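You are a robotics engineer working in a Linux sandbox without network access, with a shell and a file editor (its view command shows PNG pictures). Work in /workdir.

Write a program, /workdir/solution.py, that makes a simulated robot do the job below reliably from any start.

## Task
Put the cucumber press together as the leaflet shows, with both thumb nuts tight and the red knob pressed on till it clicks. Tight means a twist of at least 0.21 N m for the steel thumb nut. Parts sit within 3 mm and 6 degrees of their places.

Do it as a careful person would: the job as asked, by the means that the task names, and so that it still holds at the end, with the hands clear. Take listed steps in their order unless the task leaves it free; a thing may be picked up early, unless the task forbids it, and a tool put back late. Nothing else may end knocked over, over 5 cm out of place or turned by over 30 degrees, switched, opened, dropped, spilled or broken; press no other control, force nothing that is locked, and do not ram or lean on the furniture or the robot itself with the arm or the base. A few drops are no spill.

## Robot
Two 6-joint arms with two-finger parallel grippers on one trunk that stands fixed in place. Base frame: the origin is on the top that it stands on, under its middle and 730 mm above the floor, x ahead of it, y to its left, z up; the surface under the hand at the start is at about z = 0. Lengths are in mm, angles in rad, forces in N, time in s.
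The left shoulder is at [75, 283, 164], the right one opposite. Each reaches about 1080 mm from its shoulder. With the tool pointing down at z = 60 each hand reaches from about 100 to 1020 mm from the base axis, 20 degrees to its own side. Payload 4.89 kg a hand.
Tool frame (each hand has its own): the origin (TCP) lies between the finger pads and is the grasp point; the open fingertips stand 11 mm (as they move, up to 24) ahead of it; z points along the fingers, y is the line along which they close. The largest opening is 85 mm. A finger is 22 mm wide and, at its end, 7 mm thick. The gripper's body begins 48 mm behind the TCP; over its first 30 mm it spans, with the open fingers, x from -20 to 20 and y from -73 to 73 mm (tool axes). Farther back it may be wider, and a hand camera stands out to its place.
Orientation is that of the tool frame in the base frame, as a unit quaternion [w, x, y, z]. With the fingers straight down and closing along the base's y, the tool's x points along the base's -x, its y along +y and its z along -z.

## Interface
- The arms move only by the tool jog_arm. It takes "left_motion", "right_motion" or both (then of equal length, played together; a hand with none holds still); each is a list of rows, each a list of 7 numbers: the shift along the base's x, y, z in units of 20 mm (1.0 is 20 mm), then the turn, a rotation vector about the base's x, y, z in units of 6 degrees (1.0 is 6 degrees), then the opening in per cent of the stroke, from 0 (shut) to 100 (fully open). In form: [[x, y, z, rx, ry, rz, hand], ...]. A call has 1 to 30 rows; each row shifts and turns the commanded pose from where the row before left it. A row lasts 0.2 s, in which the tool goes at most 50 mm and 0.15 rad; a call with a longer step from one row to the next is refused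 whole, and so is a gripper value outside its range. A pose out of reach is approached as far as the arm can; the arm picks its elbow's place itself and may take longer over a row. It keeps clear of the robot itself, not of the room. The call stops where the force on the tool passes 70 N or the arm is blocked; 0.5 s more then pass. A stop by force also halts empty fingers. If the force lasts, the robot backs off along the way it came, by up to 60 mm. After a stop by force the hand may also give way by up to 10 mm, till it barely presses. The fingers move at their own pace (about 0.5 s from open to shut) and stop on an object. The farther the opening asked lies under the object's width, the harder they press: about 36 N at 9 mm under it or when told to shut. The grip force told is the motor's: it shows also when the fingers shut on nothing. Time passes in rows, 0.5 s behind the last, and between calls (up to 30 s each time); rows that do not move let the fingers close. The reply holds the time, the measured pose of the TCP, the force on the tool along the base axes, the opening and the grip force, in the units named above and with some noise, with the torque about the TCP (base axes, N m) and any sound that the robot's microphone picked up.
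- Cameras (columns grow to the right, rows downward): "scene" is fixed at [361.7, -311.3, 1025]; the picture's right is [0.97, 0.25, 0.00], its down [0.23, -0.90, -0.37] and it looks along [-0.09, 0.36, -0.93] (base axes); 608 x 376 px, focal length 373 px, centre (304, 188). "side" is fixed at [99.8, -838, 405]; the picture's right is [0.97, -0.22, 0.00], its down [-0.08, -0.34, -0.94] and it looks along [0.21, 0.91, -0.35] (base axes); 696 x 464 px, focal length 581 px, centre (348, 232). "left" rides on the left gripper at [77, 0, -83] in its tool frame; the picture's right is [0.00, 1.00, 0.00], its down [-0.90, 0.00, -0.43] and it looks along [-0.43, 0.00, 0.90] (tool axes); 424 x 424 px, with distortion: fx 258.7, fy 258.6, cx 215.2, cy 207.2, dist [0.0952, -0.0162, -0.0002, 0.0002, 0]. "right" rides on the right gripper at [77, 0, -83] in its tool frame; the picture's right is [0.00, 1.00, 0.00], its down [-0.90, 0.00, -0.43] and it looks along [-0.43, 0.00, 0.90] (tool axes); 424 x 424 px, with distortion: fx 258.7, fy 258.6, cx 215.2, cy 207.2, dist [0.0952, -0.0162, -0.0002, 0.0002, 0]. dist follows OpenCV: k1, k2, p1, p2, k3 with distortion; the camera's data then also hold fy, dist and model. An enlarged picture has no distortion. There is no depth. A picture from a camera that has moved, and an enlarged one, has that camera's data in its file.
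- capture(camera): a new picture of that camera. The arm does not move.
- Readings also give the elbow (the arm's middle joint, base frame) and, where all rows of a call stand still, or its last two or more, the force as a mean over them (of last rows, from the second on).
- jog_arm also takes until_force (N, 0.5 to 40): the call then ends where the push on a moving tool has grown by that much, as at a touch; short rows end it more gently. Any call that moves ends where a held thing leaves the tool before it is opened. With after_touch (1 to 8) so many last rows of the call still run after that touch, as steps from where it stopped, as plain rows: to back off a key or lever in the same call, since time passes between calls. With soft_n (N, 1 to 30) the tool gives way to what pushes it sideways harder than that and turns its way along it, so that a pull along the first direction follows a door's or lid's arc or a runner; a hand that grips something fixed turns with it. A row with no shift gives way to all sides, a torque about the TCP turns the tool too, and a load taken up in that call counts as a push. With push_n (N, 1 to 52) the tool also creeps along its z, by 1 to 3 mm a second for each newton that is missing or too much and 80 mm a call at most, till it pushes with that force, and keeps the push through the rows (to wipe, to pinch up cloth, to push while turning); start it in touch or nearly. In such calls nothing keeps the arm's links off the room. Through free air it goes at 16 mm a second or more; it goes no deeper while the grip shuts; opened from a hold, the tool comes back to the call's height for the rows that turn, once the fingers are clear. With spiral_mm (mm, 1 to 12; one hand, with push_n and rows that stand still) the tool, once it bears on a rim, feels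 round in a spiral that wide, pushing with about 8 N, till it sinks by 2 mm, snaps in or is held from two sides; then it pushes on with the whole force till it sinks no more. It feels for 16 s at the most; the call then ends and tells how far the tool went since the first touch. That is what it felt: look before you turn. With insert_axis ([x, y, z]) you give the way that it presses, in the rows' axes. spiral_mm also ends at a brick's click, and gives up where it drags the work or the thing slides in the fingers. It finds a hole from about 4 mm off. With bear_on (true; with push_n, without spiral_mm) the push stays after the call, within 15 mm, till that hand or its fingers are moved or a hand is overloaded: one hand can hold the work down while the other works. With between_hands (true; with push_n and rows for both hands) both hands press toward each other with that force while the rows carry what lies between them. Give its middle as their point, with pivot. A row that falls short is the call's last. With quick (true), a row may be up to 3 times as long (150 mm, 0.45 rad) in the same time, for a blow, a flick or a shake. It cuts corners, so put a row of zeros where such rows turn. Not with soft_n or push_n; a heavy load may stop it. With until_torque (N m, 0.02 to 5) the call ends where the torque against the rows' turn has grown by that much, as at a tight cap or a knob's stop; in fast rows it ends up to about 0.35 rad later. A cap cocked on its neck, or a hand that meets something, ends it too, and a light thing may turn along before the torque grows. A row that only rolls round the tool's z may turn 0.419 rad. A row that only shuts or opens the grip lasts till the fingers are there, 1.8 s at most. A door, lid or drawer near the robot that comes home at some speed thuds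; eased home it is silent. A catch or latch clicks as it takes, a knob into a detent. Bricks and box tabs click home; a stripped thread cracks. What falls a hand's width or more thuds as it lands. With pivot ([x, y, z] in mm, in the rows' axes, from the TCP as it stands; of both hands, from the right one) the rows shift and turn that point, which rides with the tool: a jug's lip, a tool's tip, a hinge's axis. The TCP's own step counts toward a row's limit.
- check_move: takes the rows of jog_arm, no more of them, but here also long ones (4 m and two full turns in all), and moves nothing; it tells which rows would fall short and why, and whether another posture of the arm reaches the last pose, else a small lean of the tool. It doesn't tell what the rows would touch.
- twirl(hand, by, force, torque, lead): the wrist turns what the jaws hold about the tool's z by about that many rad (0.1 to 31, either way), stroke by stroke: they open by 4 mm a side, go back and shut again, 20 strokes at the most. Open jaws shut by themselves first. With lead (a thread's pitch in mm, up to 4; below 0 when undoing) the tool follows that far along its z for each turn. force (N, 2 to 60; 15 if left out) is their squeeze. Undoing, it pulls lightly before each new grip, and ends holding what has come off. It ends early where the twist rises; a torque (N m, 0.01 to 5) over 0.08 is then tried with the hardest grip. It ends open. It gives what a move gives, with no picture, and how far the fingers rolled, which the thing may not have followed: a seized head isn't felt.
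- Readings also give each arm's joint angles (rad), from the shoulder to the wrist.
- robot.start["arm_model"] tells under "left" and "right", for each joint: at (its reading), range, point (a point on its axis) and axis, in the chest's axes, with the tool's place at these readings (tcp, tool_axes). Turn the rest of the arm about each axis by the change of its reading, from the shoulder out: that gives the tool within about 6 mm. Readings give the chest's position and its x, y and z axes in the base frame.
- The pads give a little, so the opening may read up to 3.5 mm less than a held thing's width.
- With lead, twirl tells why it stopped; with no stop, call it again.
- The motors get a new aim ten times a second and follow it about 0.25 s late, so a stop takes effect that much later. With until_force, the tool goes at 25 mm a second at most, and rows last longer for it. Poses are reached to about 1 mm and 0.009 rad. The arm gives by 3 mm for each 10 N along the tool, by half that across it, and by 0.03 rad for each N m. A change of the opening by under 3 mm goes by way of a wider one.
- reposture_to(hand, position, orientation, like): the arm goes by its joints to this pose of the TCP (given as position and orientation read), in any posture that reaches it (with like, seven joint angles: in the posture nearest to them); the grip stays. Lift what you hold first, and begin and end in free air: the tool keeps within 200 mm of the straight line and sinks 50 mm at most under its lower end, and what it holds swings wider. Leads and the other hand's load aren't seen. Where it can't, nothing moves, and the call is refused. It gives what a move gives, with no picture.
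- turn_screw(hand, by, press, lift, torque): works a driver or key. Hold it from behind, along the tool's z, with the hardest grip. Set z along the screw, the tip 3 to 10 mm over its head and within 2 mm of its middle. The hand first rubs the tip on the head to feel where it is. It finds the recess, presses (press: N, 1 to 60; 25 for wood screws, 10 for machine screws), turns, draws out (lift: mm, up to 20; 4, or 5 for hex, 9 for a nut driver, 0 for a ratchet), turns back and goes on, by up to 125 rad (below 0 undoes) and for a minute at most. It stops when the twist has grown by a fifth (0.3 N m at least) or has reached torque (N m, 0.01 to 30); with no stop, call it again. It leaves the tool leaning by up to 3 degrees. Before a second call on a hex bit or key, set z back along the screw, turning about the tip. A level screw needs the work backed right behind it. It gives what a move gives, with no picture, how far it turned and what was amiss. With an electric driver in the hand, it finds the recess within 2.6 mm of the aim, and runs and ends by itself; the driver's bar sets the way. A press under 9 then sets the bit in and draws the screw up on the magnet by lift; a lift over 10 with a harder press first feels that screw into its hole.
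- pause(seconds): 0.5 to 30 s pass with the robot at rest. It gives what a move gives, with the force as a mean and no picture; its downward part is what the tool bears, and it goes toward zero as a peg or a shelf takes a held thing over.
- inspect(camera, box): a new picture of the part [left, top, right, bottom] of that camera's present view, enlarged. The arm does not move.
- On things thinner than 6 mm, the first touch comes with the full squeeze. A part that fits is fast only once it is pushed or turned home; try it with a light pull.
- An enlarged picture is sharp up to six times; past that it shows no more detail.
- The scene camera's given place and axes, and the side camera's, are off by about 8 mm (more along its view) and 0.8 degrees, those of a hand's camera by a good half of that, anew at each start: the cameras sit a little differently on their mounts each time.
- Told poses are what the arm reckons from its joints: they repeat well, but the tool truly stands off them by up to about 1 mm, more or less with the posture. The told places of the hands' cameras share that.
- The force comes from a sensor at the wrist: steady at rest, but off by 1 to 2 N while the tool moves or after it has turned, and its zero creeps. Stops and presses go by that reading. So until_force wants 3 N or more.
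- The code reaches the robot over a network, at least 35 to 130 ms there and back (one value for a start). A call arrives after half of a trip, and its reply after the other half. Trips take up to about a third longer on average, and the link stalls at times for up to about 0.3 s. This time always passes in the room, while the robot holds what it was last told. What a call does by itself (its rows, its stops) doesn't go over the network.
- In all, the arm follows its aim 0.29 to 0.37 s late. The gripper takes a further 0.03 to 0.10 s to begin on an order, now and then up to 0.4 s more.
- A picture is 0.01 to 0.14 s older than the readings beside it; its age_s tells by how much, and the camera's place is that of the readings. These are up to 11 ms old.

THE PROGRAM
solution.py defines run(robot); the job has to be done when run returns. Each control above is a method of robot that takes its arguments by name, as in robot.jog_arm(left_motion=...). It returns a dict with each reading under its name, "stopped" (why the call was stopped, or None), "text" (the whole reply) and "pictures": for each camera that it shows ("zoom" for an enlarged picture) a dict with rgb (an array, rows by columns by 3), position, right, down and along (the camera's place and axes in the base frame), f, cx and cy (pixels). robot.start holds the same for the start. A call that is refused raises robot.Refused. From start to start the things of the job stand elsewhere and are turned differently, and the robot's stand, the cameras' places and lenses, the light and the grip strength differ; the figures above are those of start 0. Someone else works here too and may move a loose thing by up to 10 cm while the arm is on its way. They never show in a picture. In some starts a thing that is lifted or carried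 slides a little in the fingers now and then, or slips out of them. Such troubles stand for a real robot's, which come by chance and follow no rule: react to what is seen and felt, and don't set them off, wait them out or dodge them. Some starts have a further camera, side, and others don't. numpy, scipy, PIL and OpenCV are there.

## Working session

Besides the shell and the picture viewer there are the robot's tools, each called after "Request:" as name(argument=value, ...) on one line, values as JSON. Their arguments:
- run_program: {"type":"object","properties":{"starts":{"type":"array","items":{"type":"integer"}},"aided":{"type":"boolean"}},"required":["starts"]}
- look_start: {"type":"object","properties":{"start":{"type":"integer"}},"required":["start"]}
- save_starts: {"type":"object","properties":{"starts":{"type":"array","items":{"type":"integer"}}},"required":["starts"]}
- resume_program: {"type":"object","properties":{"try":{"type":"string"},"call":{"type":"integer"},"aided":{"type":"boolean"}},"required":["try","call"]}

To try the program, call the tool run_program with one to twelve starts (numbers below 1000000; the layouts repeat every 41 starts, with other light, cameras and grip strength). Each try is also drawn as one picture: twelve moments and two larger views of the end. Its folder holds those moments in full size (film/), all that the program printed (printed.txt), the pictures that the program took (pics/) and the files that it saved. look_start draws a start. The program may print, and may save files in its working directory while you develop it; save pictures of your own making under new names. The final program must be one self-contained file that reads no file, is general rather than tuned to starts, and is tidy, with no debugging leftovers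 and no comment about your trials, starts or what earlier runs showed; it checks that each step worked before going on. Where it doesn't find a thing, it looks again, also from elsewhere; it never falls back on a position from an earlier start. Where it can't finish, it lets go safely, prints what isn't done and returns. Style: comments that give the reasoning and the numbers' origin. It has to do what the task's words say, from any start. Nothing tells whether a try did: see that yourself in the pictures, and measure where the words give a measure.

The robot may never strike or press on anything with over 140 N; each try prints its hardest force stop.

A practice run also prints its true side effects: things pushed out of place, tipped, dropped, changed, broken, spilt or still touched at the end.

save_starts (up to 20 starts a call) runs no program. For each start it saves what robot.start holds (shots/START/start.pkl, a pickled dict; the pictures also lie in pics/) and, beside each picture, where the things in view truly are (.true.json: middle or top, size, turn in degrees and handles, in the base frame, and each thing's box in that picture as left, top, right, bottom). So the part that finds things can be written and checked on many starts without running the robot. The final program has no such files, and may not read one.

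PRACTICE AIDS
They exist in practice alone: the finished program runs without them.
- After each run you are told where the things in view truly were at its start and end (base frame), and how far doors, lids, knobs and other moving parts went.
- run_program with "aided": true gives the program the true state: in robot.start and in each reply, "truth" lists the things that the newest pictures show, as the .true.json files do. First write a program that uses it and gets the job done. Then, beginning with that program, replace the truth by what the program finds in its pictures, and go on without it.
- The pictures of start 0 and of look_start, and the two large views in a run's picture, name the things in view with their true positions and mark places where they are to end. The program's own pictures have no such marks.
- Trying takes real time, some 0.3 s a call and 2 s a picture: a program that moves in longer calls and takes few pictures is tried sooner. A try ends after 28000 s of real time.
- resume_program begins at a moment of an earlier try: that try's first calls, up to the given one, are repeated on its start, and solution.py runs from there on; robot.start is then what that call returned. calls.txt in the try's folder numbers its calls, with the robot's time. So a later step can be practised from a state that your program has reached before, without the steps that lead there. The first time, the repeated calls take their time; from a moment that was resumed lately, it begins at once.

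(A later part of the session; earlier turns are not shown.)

```bash
cd /workdir; ls; ls dev dev/src; wc -l dev/src/*; cat dev/src/e_job.py
```

```text
dev
pics
runs
shots
solution.py
start0
view
dev:
L
build.py
c1.py
d1.py
d2.py
d3.py
d4.py
d5.py
drop.py
g1.py
g2.py
hue.py
lay.py
m.py
mont.py
mounts.pkl
n1.py
n2.py
p12.py
p2.py
p3.py
p5.py
peek.py
pv.py
r1.py
r2.py
r3.py
reg.py
sab.py
show.py
slides.py
src
src_v1
src_v2
src_v3
src_v4
src_v5
sub.py
summ.py
t1.py
t10.py
t2.py
t3.py
t4.py
t5.py
t6.py
t7.py
t8.py
t9.py
tr.py
u.py
v.py
wrap.py
x0.py

dev/src:
a_head.py
b_parts.py
c_vision.py
d_arm.py
e_job.py
   93 dev/src/a_head.py
  130 dev/src/b_parts.py
  285 dev/src/c_vision.py
  242 dev/src/d_arm.py
  654 dev/src/e_job.py
 1404 total
# --------------------------------------------------------------------- job

TIGHT = 0.21                    # N m, as the task asks
WIDE = (40, 0, 390, 350)        # the part of a hand camera's picture that the gripper leaves free
MIDDLE = pose((300, 0, 0))      # of the table
ROOM = (495, 450, np.inf)       # up to here an upright hand keeps off the walls ahead and on the left
SILLS = (535, 420, np.inf)      # and a wrist off their window sills
PRESS = (80, 32, 185)           # how far the posts and the parts on them reach from the middle of the base
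ROD = (10, 10, 100)             # how far the plunger's rod reaches from the middle of its foot
ASKEW = 0.11                    # rad; a part tilted by less is set straight by the pads or by its seat
# Leans of the hand, with the camera going up. At either end, the camera or the plug nears the table.
LEANS = (-0.72, -0.5, -0.3, -0.15, 0, 0.15, 0.3, 0.5, 0.72, 0.95, 1.12)


def play(part):
    """The freedom of a held part: it slides down between the pads, and a bar may pitch."""
    return (1, 0.5, 5, 0.01, 0.05, 0.01) if part.bar else (0.1, 0.3, 5, 0, 0, 0)


def squared(grip):
    """A part's pose in the tool frame once the pads have centred and squared it, unless it is too far askew for that."""
    if abs(grip[1, 2]) > ASKEW:
        return grip
    return pose(grip[:3, 3] * (1, 0, 1), (0, np.arctan2(grip[0, 2], grip[2, 2]), 0))


def leaning(place, yaw, lean):
    """A pose of the tool, leaning from straight down about the line along which it closes."""
    return upright(place, yaw) @ pose(turn=(0, lean, 0)) @ DOWN


def grips(part, frame):
    """Tool poses that grip a part in this pose, each with a cost for how far it is from the grip for assembly."""
    axis = frame[:3, 2]
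    yaws = np.arctan2(frame[1, 0], frame[0, 0]) + angles(2) if part.bar else np.arctan2(axis[1], axis[0]) + angles(24)
    # A fallen part is taken in the middle of the pads, 10 mm from their tips.
    height, depth = (part.tips, 0) if tilt_of(frame) < 1 else (part.waist, 10)
    for yaw, x in product(yaws, (0, -30, 30, -55, 55) if part.bar else (0,)):
        # The pads should close square to the part's axis; they hold it up to some 20 degrees off that.
        skew = 0 if part.bar or norm(axis[:2]) < ASKEW else abs(axis @ heading(yaw + np.pi / 2))
        along = np.arctan2(axis @ heading(yaw), 1 if part.bar else axis[2])
        for lean in {np.clip(along, LEANS[0], LEANS[-1]), *LEANS} if skew < 0.35 else ():
            tool = leaning(apply(frame, (x, 0, height)), yaw, lean) @ pose((0, 0, depth - fingertip(part.width)))
            tool = raised(tool, max(1.5 - apply(tool, finger(part.width, 1))[:, 2].min(), 0))
            # A grip that is not on the part's axis serves only to stand it somewhere else,
            # and no straighter than the hand can lean there.
            back = wrap(lean - along)
            left_over = abs(back - np.clip(back, LEANS[0], LEANS[-1]))
            yield 6 * (abs(back) > 0.01 or x != 0) + abs(x) / 20 + 5 * abs(lean) + 20 * left_over + 60 * skew, tool


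def turns(part):
    """Headings of the hand on the press. At 0.7 rad to the line of the posts, neither knuckles nor camera meet them."""
    return angles(2) if part.bar else np.array((-0.7, 0.7, np.pi - 0.7, np.pi + 0.7))


def overlap(part, frame, tool):
    """How far the fingertips reach below a part's top."""
    return apply(frame, part.body)[:, 2].max() - apply(tool, finger(part.width, 1))[:, 2].min()


class Job:
    def __init__(self, robot):
        readings = dict(robot.start)
        self.arms = [Arm(robot, name, readings) for name in ('right', 'left')]
        self.steps = [(part, 0.0) for part in (CUP, SHELF, STRAINER, BARREL, PLUNGER, YOKE)]
        self.steps += [(NUT, x) for x in POSTS] + [(KNOB, 0.0)]     # those of the leaflet that are still to do
        self.overview = []      # pictures that together show the whole table
        self.first = []         # the overview from before anything was moved
        self.tall = []          # places of loose things that are taller than pictures tell
        self.blocked = []       # grips at which the fingers have met something
        self.base = None        # pose of the press's base
        self.bias = None        # by how much the fit of the held part is off in its close-up

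    # ---- looking

    def use(self, arm):
        """Make room for an arm."""
        for other in self.arms:
            if other is not arm:
                other.park()

    def survey(self, attempt):
        """Picture the table from three places, which differ a little from one attempt to the next."""
        arm, shift = self.arms[0], (0, -40, 40)[attempt % 3]
        self.use(arm)
        arm.opening = 85.0
        self.overview = []
        for x, y, yaw in ((340, -250, -1.57), (300, 0, 1.57), (300, 290, 1.57)):
            if arm.travel(arm.within_reach(upright((x + shift, y + shift / 2, 410), yaw) @ DOWN), ALOFT):
                self.overview += [arm.picture(box) for box in ((0, 0, 260, 260), (164, 0, 424, 260))]
        self.mind_plunger()

    def mind_plunger(self):
        """Only the plunger is tall enough for a shoulder to sweep it, and its rod hardly shows."""
        self.tall = [frame[:3, 3] for frame in search(self.overview, PLUNGER)[:1]] if (PLUNGER, 0) in self.steps else []
        for arm in self.arms:
            arm.mind(self.tall)

    def look_pose(self, arm, spot, yaw, height):
        """The easiest pose at this heading with the camera about straight over a spot, and its cost."""
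        over = upright((*spot[:2], height), yaw) @ pose((LENS[0, 3], 0, 0)) @ DOWN
        away = (over[:3, 3] - arm.shoulder) * (1, 1, 0)
        # Only by so much may the camera go past the spot before the held part or the hand hides it.
        slack = LENS[0, 3] - (arm.part.body[:, 0].max() if arm.part else 20)
        options = []
        for by in (0, 30, 60, 90):
            tool = arm.within_reach(upright(np.minimum(over[:3, 3] + away / norm(away) * by, ROOM), yaw) @ DOWN)
            past = (inv(over) @ tool)[0, 3]
            options.append((arm.strain(tool) + apart(tool, over) / 25 + max(past - slack, 0) / 2, tool))
        return min(options, key=lambda option: option[0])

    def look_over(self, arm, spot, yaw, height=CRUISE):
        """Bring the camera over a spot, as near to that heading as it can go. False if it cannot get there."""
        options = [self.look_pose(arm, spot, yaw + turn, height) for turn in angles(16)]
        options.sort(key=lambda option: option[0] + 2 * abs(wrap(yaw_of(option[1]) - yaw)))
        return any(cost < 100 and arm.travel(tool, max(height, CRUISE)) for cost, tool in options)

    def suspects(self, part, trail):
        """Places where a part may lie, the likeliest first. `trail` is where a hand has lost it or left it, if any."""
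        # The shoulders turn up in the pictures too.
        new = [frame for frame in newcomers(self.overview, self.first)
               if all(apart(frame, pose(arm.shoulder)) > 150 for arm in self.arms)]
        new.sort(key=partial(apart, MIDDLE if trail is None else trail))
        close = [frame for frame in new[:2] if trail is not None and apart(frame, trail) < 120]
        seen = search(self.overview, part)
        loose = [frame for frame in seen if not self.on_plate(frame[:3, 3])]
        return distinct(close + loose[:3] + new[:5] + seen[:2])

    def locate(self, arm, lies, near, yaw):
        """Look closely at a place. Returns how a part lies there, that lie's pose and a wide view; else None."""
        radius = max(norm(lie.body[:, :2], axis=1).max() for lie in lies) + 10
        room = near[:3, 3] + rings((radius, 0), (radius, lies[0].part.height))
        # The camera sees little of what is behind it, so it steps back or aside, toward the open.
        asides = [upright(near[:3, 3], yaw) @ pose(step) for step in ((-160, 0, 0), (-50, 130, 0), (-50, -130, 0))]
        self.use(arm)
        arm.opening = 85.0
        views = [arm.close_up(room) for over in (min(asides, key=partial(apart, MIDDLE)), near)
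                 if self.look_over(arm, over[:3, 3], yaw, ALOFT)]
        found = recognise(views[::-1], lies, near) if len(views) == 2 else None
        return found and (*found, arm.picture(WIDE))

    def find_base(self, arm, x, ahead, yaw, height):
        """Locate the base, with the camera `ahead` of the point `x` on its long axis."""
        def places():
            yield self.base
            # It has been moved. Look for it from higher up and to either side, past what the hand holds.
            for aside in (180, -180):
                self.look_over(arm, self.base[:3, 3] + aside * heading(yaw + np.pi / 2) - 100 * heading(yaw), yaw, 400)
                yield from search([arm.picture(WIDE)], BASE)[:2]

        for rough in places():
            if norm((rough - self.base)[:2, 3]) > 150:
                continue
            # It looks the same from both ends, and the posts are to keep their names.
            rough = rough @ upright((0, 0, 0), np.pi * (rough[:3, 0] @ self.base[:3, 0] < 0))
            if not self.look_over(arm, apply(rough, (x, 0, 0)) + ahead * heading(yaw), yaw, height):
                continue
            view = arm.close_up(apply(rough, PLATE))
            view.hide(apply(raised(rough, SHELF.seat), 1.05 * SHELF.body))
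            freedom = (10, 10, 0, 0, 0, 0.2)
            shifted, _ = fit([view], BASE.edges, rough, freedom, (10, 5, 2.5))
            base, share = best_fit([view], BASE.edges, [rough, shifted], freedom)
            if share > 0.55:
                self.base = base
                return
        raise Setback('the base is not to be seen')

    def calibrate(self, arm):
        """Learn how a camera sits on its hand, from looks at one round part from all sides.

        Looks from opposite headings at two heights tell the sideways offset from the tilt;
        slanting looks give the offset along the view and the roll about it.
        """
        self.use(arm)
        arm.opening = 85.0
        easy = arm.shoulder[:2] + (300, -380 * arm.side)
        marks = [(part, frame) for part in (CUP, BARREL, NUT) for frame in search(self.overview, part)[:1]]
        for part, frame in sorted(marks, key=lambda mark: norm(mark[1][:2, 3] - easy)):
            middle, sights = middle_of(part.edges[0][0]), []
            for roll, height, ahead, aside in (
                    (-1.57, 400, 0, 0), (-1.57, 190, 0, 0), (-1.57, ALOFT, 260, 0), (0, ALOFT, 60, 190),
                    (0, ALOFT, 60, -190), (1.57, ALOFT, 260, 0), (1.57, 190, 0, 0), (1.57, 400, 0, 0)):
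                yaw = arm.posture(frame @ DOWN).swing + roll
                if not self.look_over(arm, apply(upright(frame[:3, 3], yaw), (-ahead, aside, 0)), yaw, height):
                    continue
                view = arm.close_up(apply(frame, 1.3 * part.body))
                fits = [fit([view], part.edges, rough, (15, 15, 15, 0, 0, 0), (6, 3, 2, 1, 1))
                        for rough in spot(view, part.lies[0])]
                seen, share = max(fits, key=lambda result: result[1], default=(None, 0))
                if share > 0.65:
                    sights.append((view, view.project(apply(seen, middle))))
                if not sights:
                    break
            if len(sights) >= 6 and np.sort(arm.camera.calibrate(sights, apply(frame, middle)))[-2] < 1.5:
                return
        raise Setback(f'the {arm.name} camera could not be calibrated')

    # ---- picking up

    def on_plate(self, points):
        return (abs(apply(inv(self.base), points)[..., :2]) < PLATE.max(0)[:2]).all(-1)

    def strain(self, arm, tool):
        """As the arm's own, but ruling out poses in which its wrist, which feels nothing, would meet something."""
        links = arm.links(tool)
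        # The leaflet leans back by 0.6 mm for each in height, and no table shows behind its foot.
        feet = links * (1, 1, 0) + np.outer(70 - 0.6 * links[:, 2], (1, 0, 0))
        strips = feet[:, None, None] + [grid(range(0, 100, 10), (y,)) for y in (-60, 0, 60)]
        met = (feet[:, 0] > 390) & occupied(self.overview, strips).all(2).any(1)
        met |= (links > np.maximum(SILLS, tool[:3, 3] + 40)).any(1)
        met |= (abs(apply(inv(self.base), links)) < np.add(PRESS, 60)).all(-1)
        for place in self.tall:
            met |= (abs(links - place) < np.add(ROD, 60)).all(-1)
        return 100.0 if met.any() else arm.strain(tool)

    def risk(self, tool, opening, close=None):
        """A cost for the things that the hand may meet in this pose. A close view overrules the overview."""
        points = apply(tool, [hand(opening, margin) for margin in (2, 8, 16)])
        taken = occupied(self.overview, points)
        if close:
            taken = occupied([close], points, taken)
        # Most things are under 35 mm high. The press is known better, and its posts are too thin to show.
        likely = np.interp(points[..., 2], (30, 40, 100, 130), (1, 0.15, 0.15, 0.02))
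        taken = np.where(self.on_plate(points), points[..., 2] < CUP.seat, taken)
        solid = (abs(apply(inv(self.base), points)) < PRESS).all(-1)
        for place in self.tall:
            solid |= (abs(points - place) < ROD).all(-1)
        return (taken * likely + 3 * solid).sum(1) @ (1, 0.2, 0.07)

    def grasps(self, arm, part, frame, close=None):
        """Tool poses in which an arm may grip a part where it lies, with their costs, the best first."""
        options = []
        for cost, tool in grips(part, frame):
            cost += max(self.strain(arm, tool), arm.strain(raised(tool, 50)))
            cost += 15 * sum(apart(tool, other) < 15 and abs(tool[:3, 1] @ other[:3, 1]) > 0.98 for other in self.blocked)
            if cost < 100:
                cost += self.risk(tool, part.width + 16, close) + 0.1 * abs(wrap(yaw_of(tool) - yaw_of(arm.aim)))
                options.append((cost, tool))
        return sorted(options, key=lambda option: option[0])

    def examine(self, lies, near):
        """Look at a supposed part. Returns how it lies, that lie's pose, an arm and its grip on it; else None."""
        part, frame, arms, best, least = lies[0].part, near, list(self.arms), None, np.inf
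        while True:
            # An arm grips only what its own camera has seen. The other looks too if it may do clearly better.
< truncated lines 324-440 >
...rm.travel(raised(goal, 35), self.carry_height(arm)):
                arm.move(raised(goal, -4), 1.5, until_force=5)
                return self.let_go(arm)
        raise Setback(f'there is no room to set the {part.name} down')

    # ---- putting together

    def sight(self, arm, under, x):
        """The level place and the heading of a part on the press, or of the studs, from straight above."""
        frame = raised(self.base, under.seat)
        if under is BASE:
            edges = [STUDS[POSTS.index(x)]] if x else STUDS
            views = [arm.close_up(apply(frame, edge[0])) for edge in edges]
            freedom = (1.5, 1.5, 0.5, 0, 0, 0.02 * arm.part.bar)
        else:
            edges = PIN if under is PLUNGER else under.close_edges[:2]
            views = [arm.close_up(apply(frame, rings((30, under.height)) if under.bar else edges[0][0]))]
            freedom = (2, 2, 0.5, 0, 0, 0)
        seen, share = best_fit(views, edges, around(frame, 2, 4), freedom)
        if share < 0.5:
            raise Setback(f'the seat of the {arm.part.name} is not to be seen')
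        level = upright(seen[:3, 3] * (1, 1, 0), yaw_of(seen))
        if under is BASE:
            self.base = level
        return level @ pose((x, 0, 0))

    def seats(self, arm, x, yaw):
        """The poses to which the held part is to be lowered in turn, from a fresh look at what it goes onto."""
        part, height, ahead = arm.part, self.carry_height(arm), 0
        if part.bar:
            # Held crosswise and off to the side, a bar leaves both studs and the rod in view.
            height, ahead = ALOFT, 16
            yaw = min(yaw - np.pi / 2, yaw + np.pi / 2,
                      key=lambda yaw: self.look_pose(arm, self.base[:3, 3] + ahead * heading(yaw), yaw, height)[0])
        self.find_base(arm, x, ahead, yaw, height)
        under = {STRAINER: SHELF, BARREL: STRAINER, PLUNGER: BARREL, KNOB: PLUNGER}.get(part, BASE)
        seat = raised(self.sight(arm, under, x), part.seat)
        if part is not YOKE:
            return [seat]
        # The stack has play, so the yoke first catches the plunger's rod and then draws it between the studs.
        return [upright((*self.sight(arm, PLUNGER, x)[:2, 3], STUD_TOP - 0.5), yaw_of(seat)), seat]

    def place(self, arm, x):
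        """Carry the held part to the press and put it on."""
        part = arm.part
        if tilt_of(DOWN @ arm.grip) > ASKEW or abs(arm.grip[0, 3]) > 15:
            raise Setback(f'the {part.name} has to be stood up and gripped anew')

        def tool(turn):
            return self.base @ upright((x, 0, part.seat), turn) @ inv(arm.grip)

        def strain(turn):
            look = self.look_pose(arm, tool(turn)[:3, 3], yaw_of(tool(turn)), self.carry_height(arm))[0]
            return max(arm.strain(tool(turn)), arm.strain(raised(tool(turn), 195 - part.seat))) + 0.3 * min(look, 5)

        turn = next((turn for turn in sorted(turns(part), key=strain) if strain(turn) < (4 if arm.side > 0 else 100)
                     and arm.way(tool(turn), self.carry_height(arm))), None)
        if turn is None:
            raise Setback(f'the {part.name} has to be set down for the other hand')
        seats = [seat @ upright((0, 0, 0), turn) for seat in self.seats(arm, x, yaw_of(self.base) + turn)]
        # A bar that has brushed something on its way may have swung far round between the pads.
        if part.bar and not self.gauge(arm) and self.gauge(arm, np.arange(-1.3, 1.3, 0.05)):
            raise Setback(f'the {part.name} has turned in the fingers')
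        if not arm.travel(raised(seats[0], part.entry + 22 - seats[0][2, 3]) @ inv(arm.grip), self.carry_height(arm)):
            raise Setback('the press is out of reach')
        for seat in seats:
            self.insert(arm, seat)
        self.let_go(arm)

    def insert(self, arm, seat):
        """Lower the held part onto its seat. Where it stands up on something, feel round for the way in."""
        part = arm.part
        for either in self.arms:
            either.clicked = False

        def gap():
            # Once the shelf is well down the posts, one of them fills the picture.
            if part is not SHELF or arm.held[2, 3] > 100:
                self.gauge(arm)
            return (arm.held - seat)[2, 3]

        above = gap()
        # The fits leave 0.5 to 0.75 mm of play and have chamfers, hence steps of 1.2 mm.
        for offset in [(0, 0, 0), (0, 0, 0), *(1.2 * heading(angles(6))), *(2.4 * heading(angles(6) + 0.5))]:
            home = pose(offset) @ seat @ inv(arm.grip)
            # Where the fingertips would land first, the part drops the last few millimetres by itself.
            lowest = max(part.floor + fingertip(part.width) - home[2, 3], -3)
            arm.move(raised(home, above), 2, until_force=8)
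            if arm.move(raised(home, min(above, max(lowest, 0) + 8)), 3, until_force=8):
                arm.move(raised(home, lowest), 1.5, until_force=8)
            above = gap()
            if above < max(lowest, 0) + (6 if part is KNOB else 2):
                return
            arm.move(raised(arm.aim, 5), 2.5, until_force=10)
            above = gap()
        arm.move(raised(arm.aim, part.entry - seat[2, 3] - above + 10), 3, until_force=10)
        raise Setback(f'the {part.name} does not go home')

    def seated(self, arm, part, x):
        """The pose of a part on the press, from a slanting look and one from above; None if it is not there."""
        seat, yaw, views = self.base @ pose((x, 0, part.seat)), yaw_of(arm.aim), []
        edges = PIN if part is PLUNGER else part.close_edges
        arm.opening = 85.0
        for aside in (110, 0):
            self.look_over(arm, seat[:3, 3] - aside * heading(yaw), yaw)
            views.append(arm.close_up(apply(seat, edges[0][0])))
        # A nut may be anywhere on its thread.
        drops = (0, 4, 8) if part is NUT else (0, -5, -10)
        frame, share = best_fit(views, edges, [guess for drop in drops for guess in around(raised(seat, -drop), 2)],
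                                (3, 3, 5, 0.03, 0.03, 0.03 * part.bar) if part is not PLUNGER else (3, 3, 5, 0, 0, 0))
        # The empty seat has edges too, but not in the part's colour.
        there = share > 0.6 and (STEEL in part.edges[0][1:] or support(views, part.edges, frame, [0]) > 0.25)
        return frame if there and apart(frame, seat) < 6 else None

    def reach_over(self, place, opening, yaws=None):
        """Bring an upright hand to a place, at one of these headings or at any that suits it; returns the arm."""
        for arm in self.arms:
            self.use(arm)
            arm.opening = opening
            easy = arm.posture(pose(place) @ DOWN).swing + np.array((0, -0.8, 0.8, -1.6, 1.6))
            for goal in (upright(place, yaw) @ DOWN for yaw in (easy if yaws is None else yaws)):
                if arm.strain(goal) < 10 and arm.travel(goal):
                    return arm
        raise Setback('the press is out of reach')

    def push_home(self, part, frame):
        """Grip a part that hangs over its seat again, with the fingertips clear of its foot, and lower it."""
        place = apply(frame, (0, 0, max(part.tips, 2))) + (0, 0, fingertip(part.width))
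        arm = self.reach_over(place + (0, 0, part.height + 10), part.width + 16, yaw_of(self.base) + turns(part))
        self.grab(arm, part, frame, upright(place, yaw_of(arm.aim)) @ DOWN)
        self.insert(arm, upright((*frame[:2, 3], part.seat), yaw_of(arm.held)))
        self.let_go(arm)

    def tighten(self, nut):
        """Run a nut down its stud and tighten it."""
        reach = NUT.tips + fingertip(NUT.width)
        arm = self.reach_over(nut[:3, 3] + (0, 0, reach + 25), NUT.width + 10)
        middle = upright(nut[:3, 3] + (0, 0, reach), yaw_of(arm.aim)) @ DOWN
        if not arm.move(middle, 4, until_force=6):
            raise Setback('the fingers met something beside the thumb nut')
        back, ahead = (next((by for by in (2.4, 1.8, 1.2, 0.6) if arm.can_follow(helix(middle, way * (by + 0.1)))), 0)
                       for way in (-1, 1))
        stroke = back + ahead
        if stroke < 1.2:
            raise Setback('there is no room to turn the thumb nut')
        sink, before = LEAD * stroke / (2 * np.pi), np.inf
        centre = yaw_of(middle) + (back - ahead) / 2

        def roll_to(end):
            frames = helix(arm.aim, end * stroke / 2 - wrap(centre - yaw_of(arm.aim)))
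            arm.follow(frames + frames[-1:])

        roll_to(1)
        # The 8 mm of thread take 40 rad; it may take another turn to catch.
        for _ in range(int(50 / stroke) + 8):
            # Pictures from both ends of the way back show how far down the nut is, and whether the press has crept.
            views = [arm.close_up(apply(nut, NUT.body))]
            roll_to(-1)
            views.append(arm.close_up(apply(nut, NUT.body)))
            nut, share = fit(views, NUT.close_edges[:1], nut, (3, 3, 3, 0, 0, 0), (2.5, 1.5, 1, 0.8))
            if share < 0.4:
                raise Setback('the thumb nut is not on its stud')
            foot = max(nut[2, 3], NUT_HOME)
            arm.move(upright((*nut[:2, 3], foot + reach), yaw_of(middle) + back) @ DOWN, 3)
            if before - nut[2, 3] > 0.3 * sink:
                # So light a grip slips on the nut once it bears, and cannot spin the press.
                arm.open_to(NUT.width - 3)
                arm.follow(helix(arm.aim, stroke, min(sink, foot - NUT_HOME)))
                arm.open_to(NUT.width + 10)
            elif self.twist(arm) >= TIGHT:
                arm.move(raised(arm.aim, 30), 12)
                if foot > NUT_HOME + 2.5:
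                    raise Setback('the thumb nut binds before it is down')
                return
            else:
                roll_to(1)
            before = nut[2, 3]
        raise Setback('the thumb nut does not get tight')

    def twist(self, arm):
        """Turn the nut between the open fingers with the hardest grip; returns the twist that it stood."""
        # The sensor's zero shifts as the wrist rolls, so take it at both ends of the turn.
        step, count = 0.04, 29
        start = arm.aim
        arm.follow(helix(start, step * count))
        last = arm.read('moment')[2]
        arm.follow(helix(arm.aim, -step * count))
        zeros = np.linspace(arm.read('moment')[2], last, count + 1)[1:]
        arm.open_to(0)
        # The pads pass on most as they climb the nut's knurls, which come every 0.52 rad; the turn
        # covers two of them. The readings chatter by 0.06 N m, so three are taken together. From
        # about 0.35 N m on the press would turn on the table, so 0.28 is enough.
        twists, best = [], 0.0
        for zero in zeros:
            arm.follow(helix(arm.aim, step))
            twists.append(arm.read('moment')[2] - zero)
            best = max(best, sum(twists[-3:]) / 3)
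            if best > 0.28:
                break
        arm.open_to(NUT.width + 10)
        return best

    def press_knob(self, knob):
        """Push the knob home with the shut fingertips, harder each time until it has clicked."""
        arm = self.reach_over((*knob[:2, 3], KNOB.seat + KNOB.height + fingertip(0) + 25), 10)
        arm.open_to(0)
        top = arm.aim
        for force in (15, 30, 40):
            arm.move(raised(top, -45), 1.5, until_force=force)
            arm.move(top, 8)
            if any(arm.clicked for arm in self.arms):
                return
        raise Setback('the knob has not clicked')

    # ---- the whole job

    def withdraw(self):
        """Hands empty, open and up."""
        for arm in self.arms:
            if arm.part:
                self.set_down(arm)
            if arm.opening == 0:
                arm.open_to(10)
            # By way of the height at which it came, a hand leaves along the line on which it went down.
            for height in (CRUISE, ALOFT):
                rise = line(arm.aim, arm.within_reach(raised(arm.aim, height - arm.aim[2, 3])), 25)
                if arm.aim[2, 3] < height - 5 and arm.can_follow(rise):
                    arm.follow(rise)

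    def prepare(self, attempt):
        """Look over the table, calibrate both hand cameras and find the base."""
        if not attempt:
            # The hands start close together, so each first draws back to its own side.
            for arm in self.arms:
                arm.move(raised(arm.aim, 420 - arm.aim[2, 3]), 40)
            for arm in sorted(self.arms, key=lambda arm: arm.side * arm.aim[1, 3]):
                arm.travel(upright((420, 280, 450) if arm.side > 0 else (400, -230, 420)) @ DOWN, 420)
        self.survey(attempt)
        self.first = self.overview
        for arm in self.arms:
            self.calibrate(arm)
        self.base = next(iter(search(self.overview, BASE)), None)
        if self.base is None:
            raise Setback('the base was not found')
        self.find_base(self.arms[-1], 0, -40, yaw_of(self.arms[-1].aim), ALOFT)

    def fit_part(self, part, x, attempt):
        """One step of the leaflet. A later attempt begins with a fresh look at the table and the press."""
        frame = None
        trail = min((arm.aim for arm in self.arms), key=lambda tool: tool[2, 3])
        if attempt:
            self.survey(attempt)
            self.find_base(self.arms[0], 0, -40, yaw_of(self.arms[0].aim), ALOFT)
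            frame = self.seated(self.arms[0], part, x)
        if frame is None:
            arm = self.pick(part.lies, trail) if attempt else self.pick(part.lies[:1])
            self.place(arm, x)
            frame = self.seated(arm, part, x)
        if frame is None:
            raise Setback(f'the {part.name} is not in its place')
        # The knob stands 2 mm high until it is pressed.
        if frame[2, 3] > part.seat + (6 if part is KNOB else 2.5) or tilt_of(frame) > 0.1:
            self.push_home(part, frame)
            raise Setback(f'the {part.name} had to be pushed home')
        if part is NUT:
            self.tighten(upright(frame[:3, 3]))
        elif part is KNOB:
            self.press_knob(frame)

    def persist(self, step):
        """Try a step until it has worked, fifteen times at most: to stand a fallen part up may take three."""
        for attempt in range(15):
            try:
                if attempt:
                    self.withdraw()
                step(attempt)
                return True
            except Setback as setback:
                print(f'Setback: {setback}.')
        return False


def run(robot):
    job = Job(robot)
    if job.persist(job.prepare):
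        while job.steps and job.persist(partial(job.fit_part, *job.steps[0])):
            job.steps.pop(0)
            job.mind_plunger()
    if not job.persist(lambda attempt: job.withdraw()):
        print('Not done: the hands are not clear.')
    if job.steps:
        print('Not done:', ', '.join(part.name for part, _ in job.steps))
```

```bash
cd /workdir; sed -n 318,445p dev/src/e_job.py
```

```text
        deepest = part.tips if part.bar else part.tips - 10
        least, most = np.array([deepest, part.height]) + fingertip(part.width) - arm.grip[2, 3]
        view = arm.close_up(apply(frame, np.concatenate([part.body, part.body - (0, 0, most)])), held=True)
        guesses = [raised(frame, -drop) @ pose(turn=(0, pitch, 0)) @ self.bias
                   for drop in (0, *np.arange(least, most - 1, 3)) for pitch in (pitches if part.bar else (0,))]
        seen, share = best_fit([view], part.close_edges, guesses, play(part))
        seen = seen @ inv(self.bias)
        # Under 1.2 mm, a change is rather the fit's noise than a slide.
        moved = norm(apply(seen, part.body) - apply(frame, part.body), axis=1).max() > 1.2
        if share > 0.45 and moved and least - 3 < (frame - seen)[2, 3] < most:
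            arm.grip = squared(inv(arm.tool) @ seen)
        return share > 0.45

    def let_go(self, arm):
        part, arm.part = arm.part, None
        arm.open_to(part.width + 12)
        arm.move(raised(arm.aim, overlap(part, arm.aim @ arm.grip, arm.aim) + 10), 12)

    def carry_height(self, arm):
        """A TCP height at which the held part clears the press by 25 mm."""
        return max(CRUISE, 195 + norm(arm.grip[:3, 3]))

    def set_down(self, arm):
        """Put the held part on a free spot that is easy to reach, as upright as the hand can lean."""
        part = arm.part
        lean = np.arctan2(arm.grip[0, 2], -arm.grip[2, 2])
        if abs(lean) > 2:
            # From its head it takes two grips. Laid just on its side in between, it does not roll over again.
            lean -= np.sign(lean) * SIDE
        tool = leaning((0, 0, 0), 0, np.clip(lean, LEANS[0], LEANS[-1]))
        body = apply(tool @ arm.grip, part.body)
        lowest = min(body[:, 2].min(), apply(tool, hand(part.width, 0))[:, 2].min())
        tool = inv(pose((*middle_of(body)[:2], lowest))) @ tool
        spots = grid(np.arange(160, 431, 30), np.arange(-270, 271, 30))
        disc = np.concatenate([rings((radius, 0)) for radius in range(5, 126, 10)])
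        # The wooden rests hardly show, but the first overview has the parts that lay on them.
        taken = occupied(self.overview, spots[:, None] + disc) | occupied(self.first, spots[:, None] + disc)
        rooms = np.where(taken, norm(disc, axis=1), 130).min(1) - part.body[:, 0].max()
        options = []
        for index, yaw in product(np.argsort(-rooms)[:40], angles(12)):
            goal = upright(spots[index], yaw) @ tool
            cost = self.strain(arm, goal) + self.arms[0].strain(upright(spots[index] + (0, 0, 30)) @ DOWN)
            if cost < 100:
                options.append((cost + self.risk(goal, part.width + 12) + 200 / max(rooms[index], 1), goal))
        for _, goal in sorted(options, key=lambda option: option[0])[:60]:
            if arm.way(goal, self.carry_height(arm)) and arm.travel(raised(goal, 35), self.carry_height(arm)):
                arm.move(raised(goal, -4), 1.5, until_force=5)
                return self.let_go(arm)
        raise Setback(f'there is no room to set the {part.name} down')

    # ---- putting together

    def sight(self, arm, under, x):
        """The level place and the heading of a part on the press, or of the studs, from straight above."""
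        frame = raised(self.base, under.seat)
        if under is BASE:
            edges = [STUDS[POSTS.index(x)]] if x else STUDS
            views = [arm.close_up(apply(frame, edge[0])) for edge in edges]
            freedom = (1.5, 1.5, 0.5, 0, 0, 0.02 * arm.part.bar)
        else:
            edges = PIN if under is PLUNGER else under.close_edges[:2]
            views = [arm.close_up(apply(frame, rings((30, under.height)) if under.bar else edges[0][0]))]
            freedom = (2, 2, 0.5, 0, 0, 0)
        seen, share = best_fit(views, edges, around(frame, 2, 4), freedom)
        if share < 0.5:
            raise Setback(f'the seat of the {arm.part.name} is not to be seen')
        level = upright(seen[:3, 3] * (1, 1, 0), yaw_of(seen))
        if under is BASE:
            self.base = level
        return level @ pose((x, 0, 0))

    def seats(self, arm, x, yaw):
        """The poses to which the held part is to be lowered in turn, from a fresh look at what it goes onto."""
        part, height, ahead = arm.part, self.carry_height(arm), 0
        if part.bar:
            # Held crosswise and off to the side, a bar leaves both studs and the rod in view.
            height, ahead = ALOFT, 16
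            yaw = min(yaw - np.pi / 2, yaw + np.pi / 2,
                      key=lambda yaw: self.look_pose(arm, self.base[:3, 3] + ahead * heading(yaw), yaw, height)[0])
        self.find_base(arm, x, ahead, yaw, height)
        under = {STRAINER: SHELF, BARREL: STRAINER, PLUNGER: BARREL, KNOB: PLUNGER}.get(part, BASE)
        seat = raised(self.sight(arm, under, x), part.seat)
        if part is not YOKE:
            return [seat]
        # The stack has play, so the yoke first catches the plunger's rod and then draws it between the studs.
        return [upright((*self.sight(arm, PLUNGER, x)[:2, 3], STUD_TOP - 0.5), yaw_of(seat)), seat]

    def place(self, arm, x):
        """Carry the held part to the press and put it on."""
        part = arm.part
        if tilt_of(DOWN @ arm.grip) > ASKEW or abs(arm.grip[0, 3]) > 15:
            raise Setback(f'the {part.name} has to be stood up and gripped anew')

        def tool(turn):
            return self.base @ upright((x, 0, part.seat), turn) @ inv(arm.grip)

        def strain(turn):
            look = self.look_pose(arm, tool(turn)[:3, 3], yaw_of(tool(turn)), self.carry_height(arm))[0]
            return max(arm.strain(tool(turn)), arm.strain(raised(tool(turn), 195 - part.seat))) + 0.3 * min(look, 5)

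        turn = next((turn for turn in sorted(turns(part), key=strain) if strain(turn) < (4 if arm.side > 0 else 100)
                     and arm.way(tool(turn), self.carry_height(arm))), None)
        if turn is None:
            raise Setback(f'the {part.name} has to be set down for the other hand')
        seats = [seat @ upright((0, 0, 0), turn) for seat in self.seats(arm, x, yaw_of(self.base) + turn)]
        # A bar that has brushed something on its way may have swung far round between the pads.
        if part.bar and not self.gauge(arm) and self.gauge(arm, np.arange(-1.3, 1.3, 0.05)):
            raise Setback(f'the {part.name} has turned in the fingers')
        if not arm.travel(raised(seats[0], part.entry + 22 - seats[0][2, 3]) @ inv(arm.grip), self.carry_height(arm)):
            raise Setback('the press is out of reach')
        for seat in seats:
            self.insert(arm, seat)
        self.let_go(arm)

    def insert(self, arm, seat):
        """Lower the held part onto its seat. Where it stands up on something, feel round for the way in."""
        part = arm.part
        for either in self.arms:
            either.clicked = False

        def gap():
            # Once the shelf is well down the posts, one of them fills the picture.
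            if part is not SHELF or arm.held[2, 3] > 100:
                self.gauge(arm)
            return (arm.held - seat)[2, 3]

        above = gap()
        # The fits leave 0.5 to 0.75 mm of play and have chamfers, hence steps of 1.2 mm.
```

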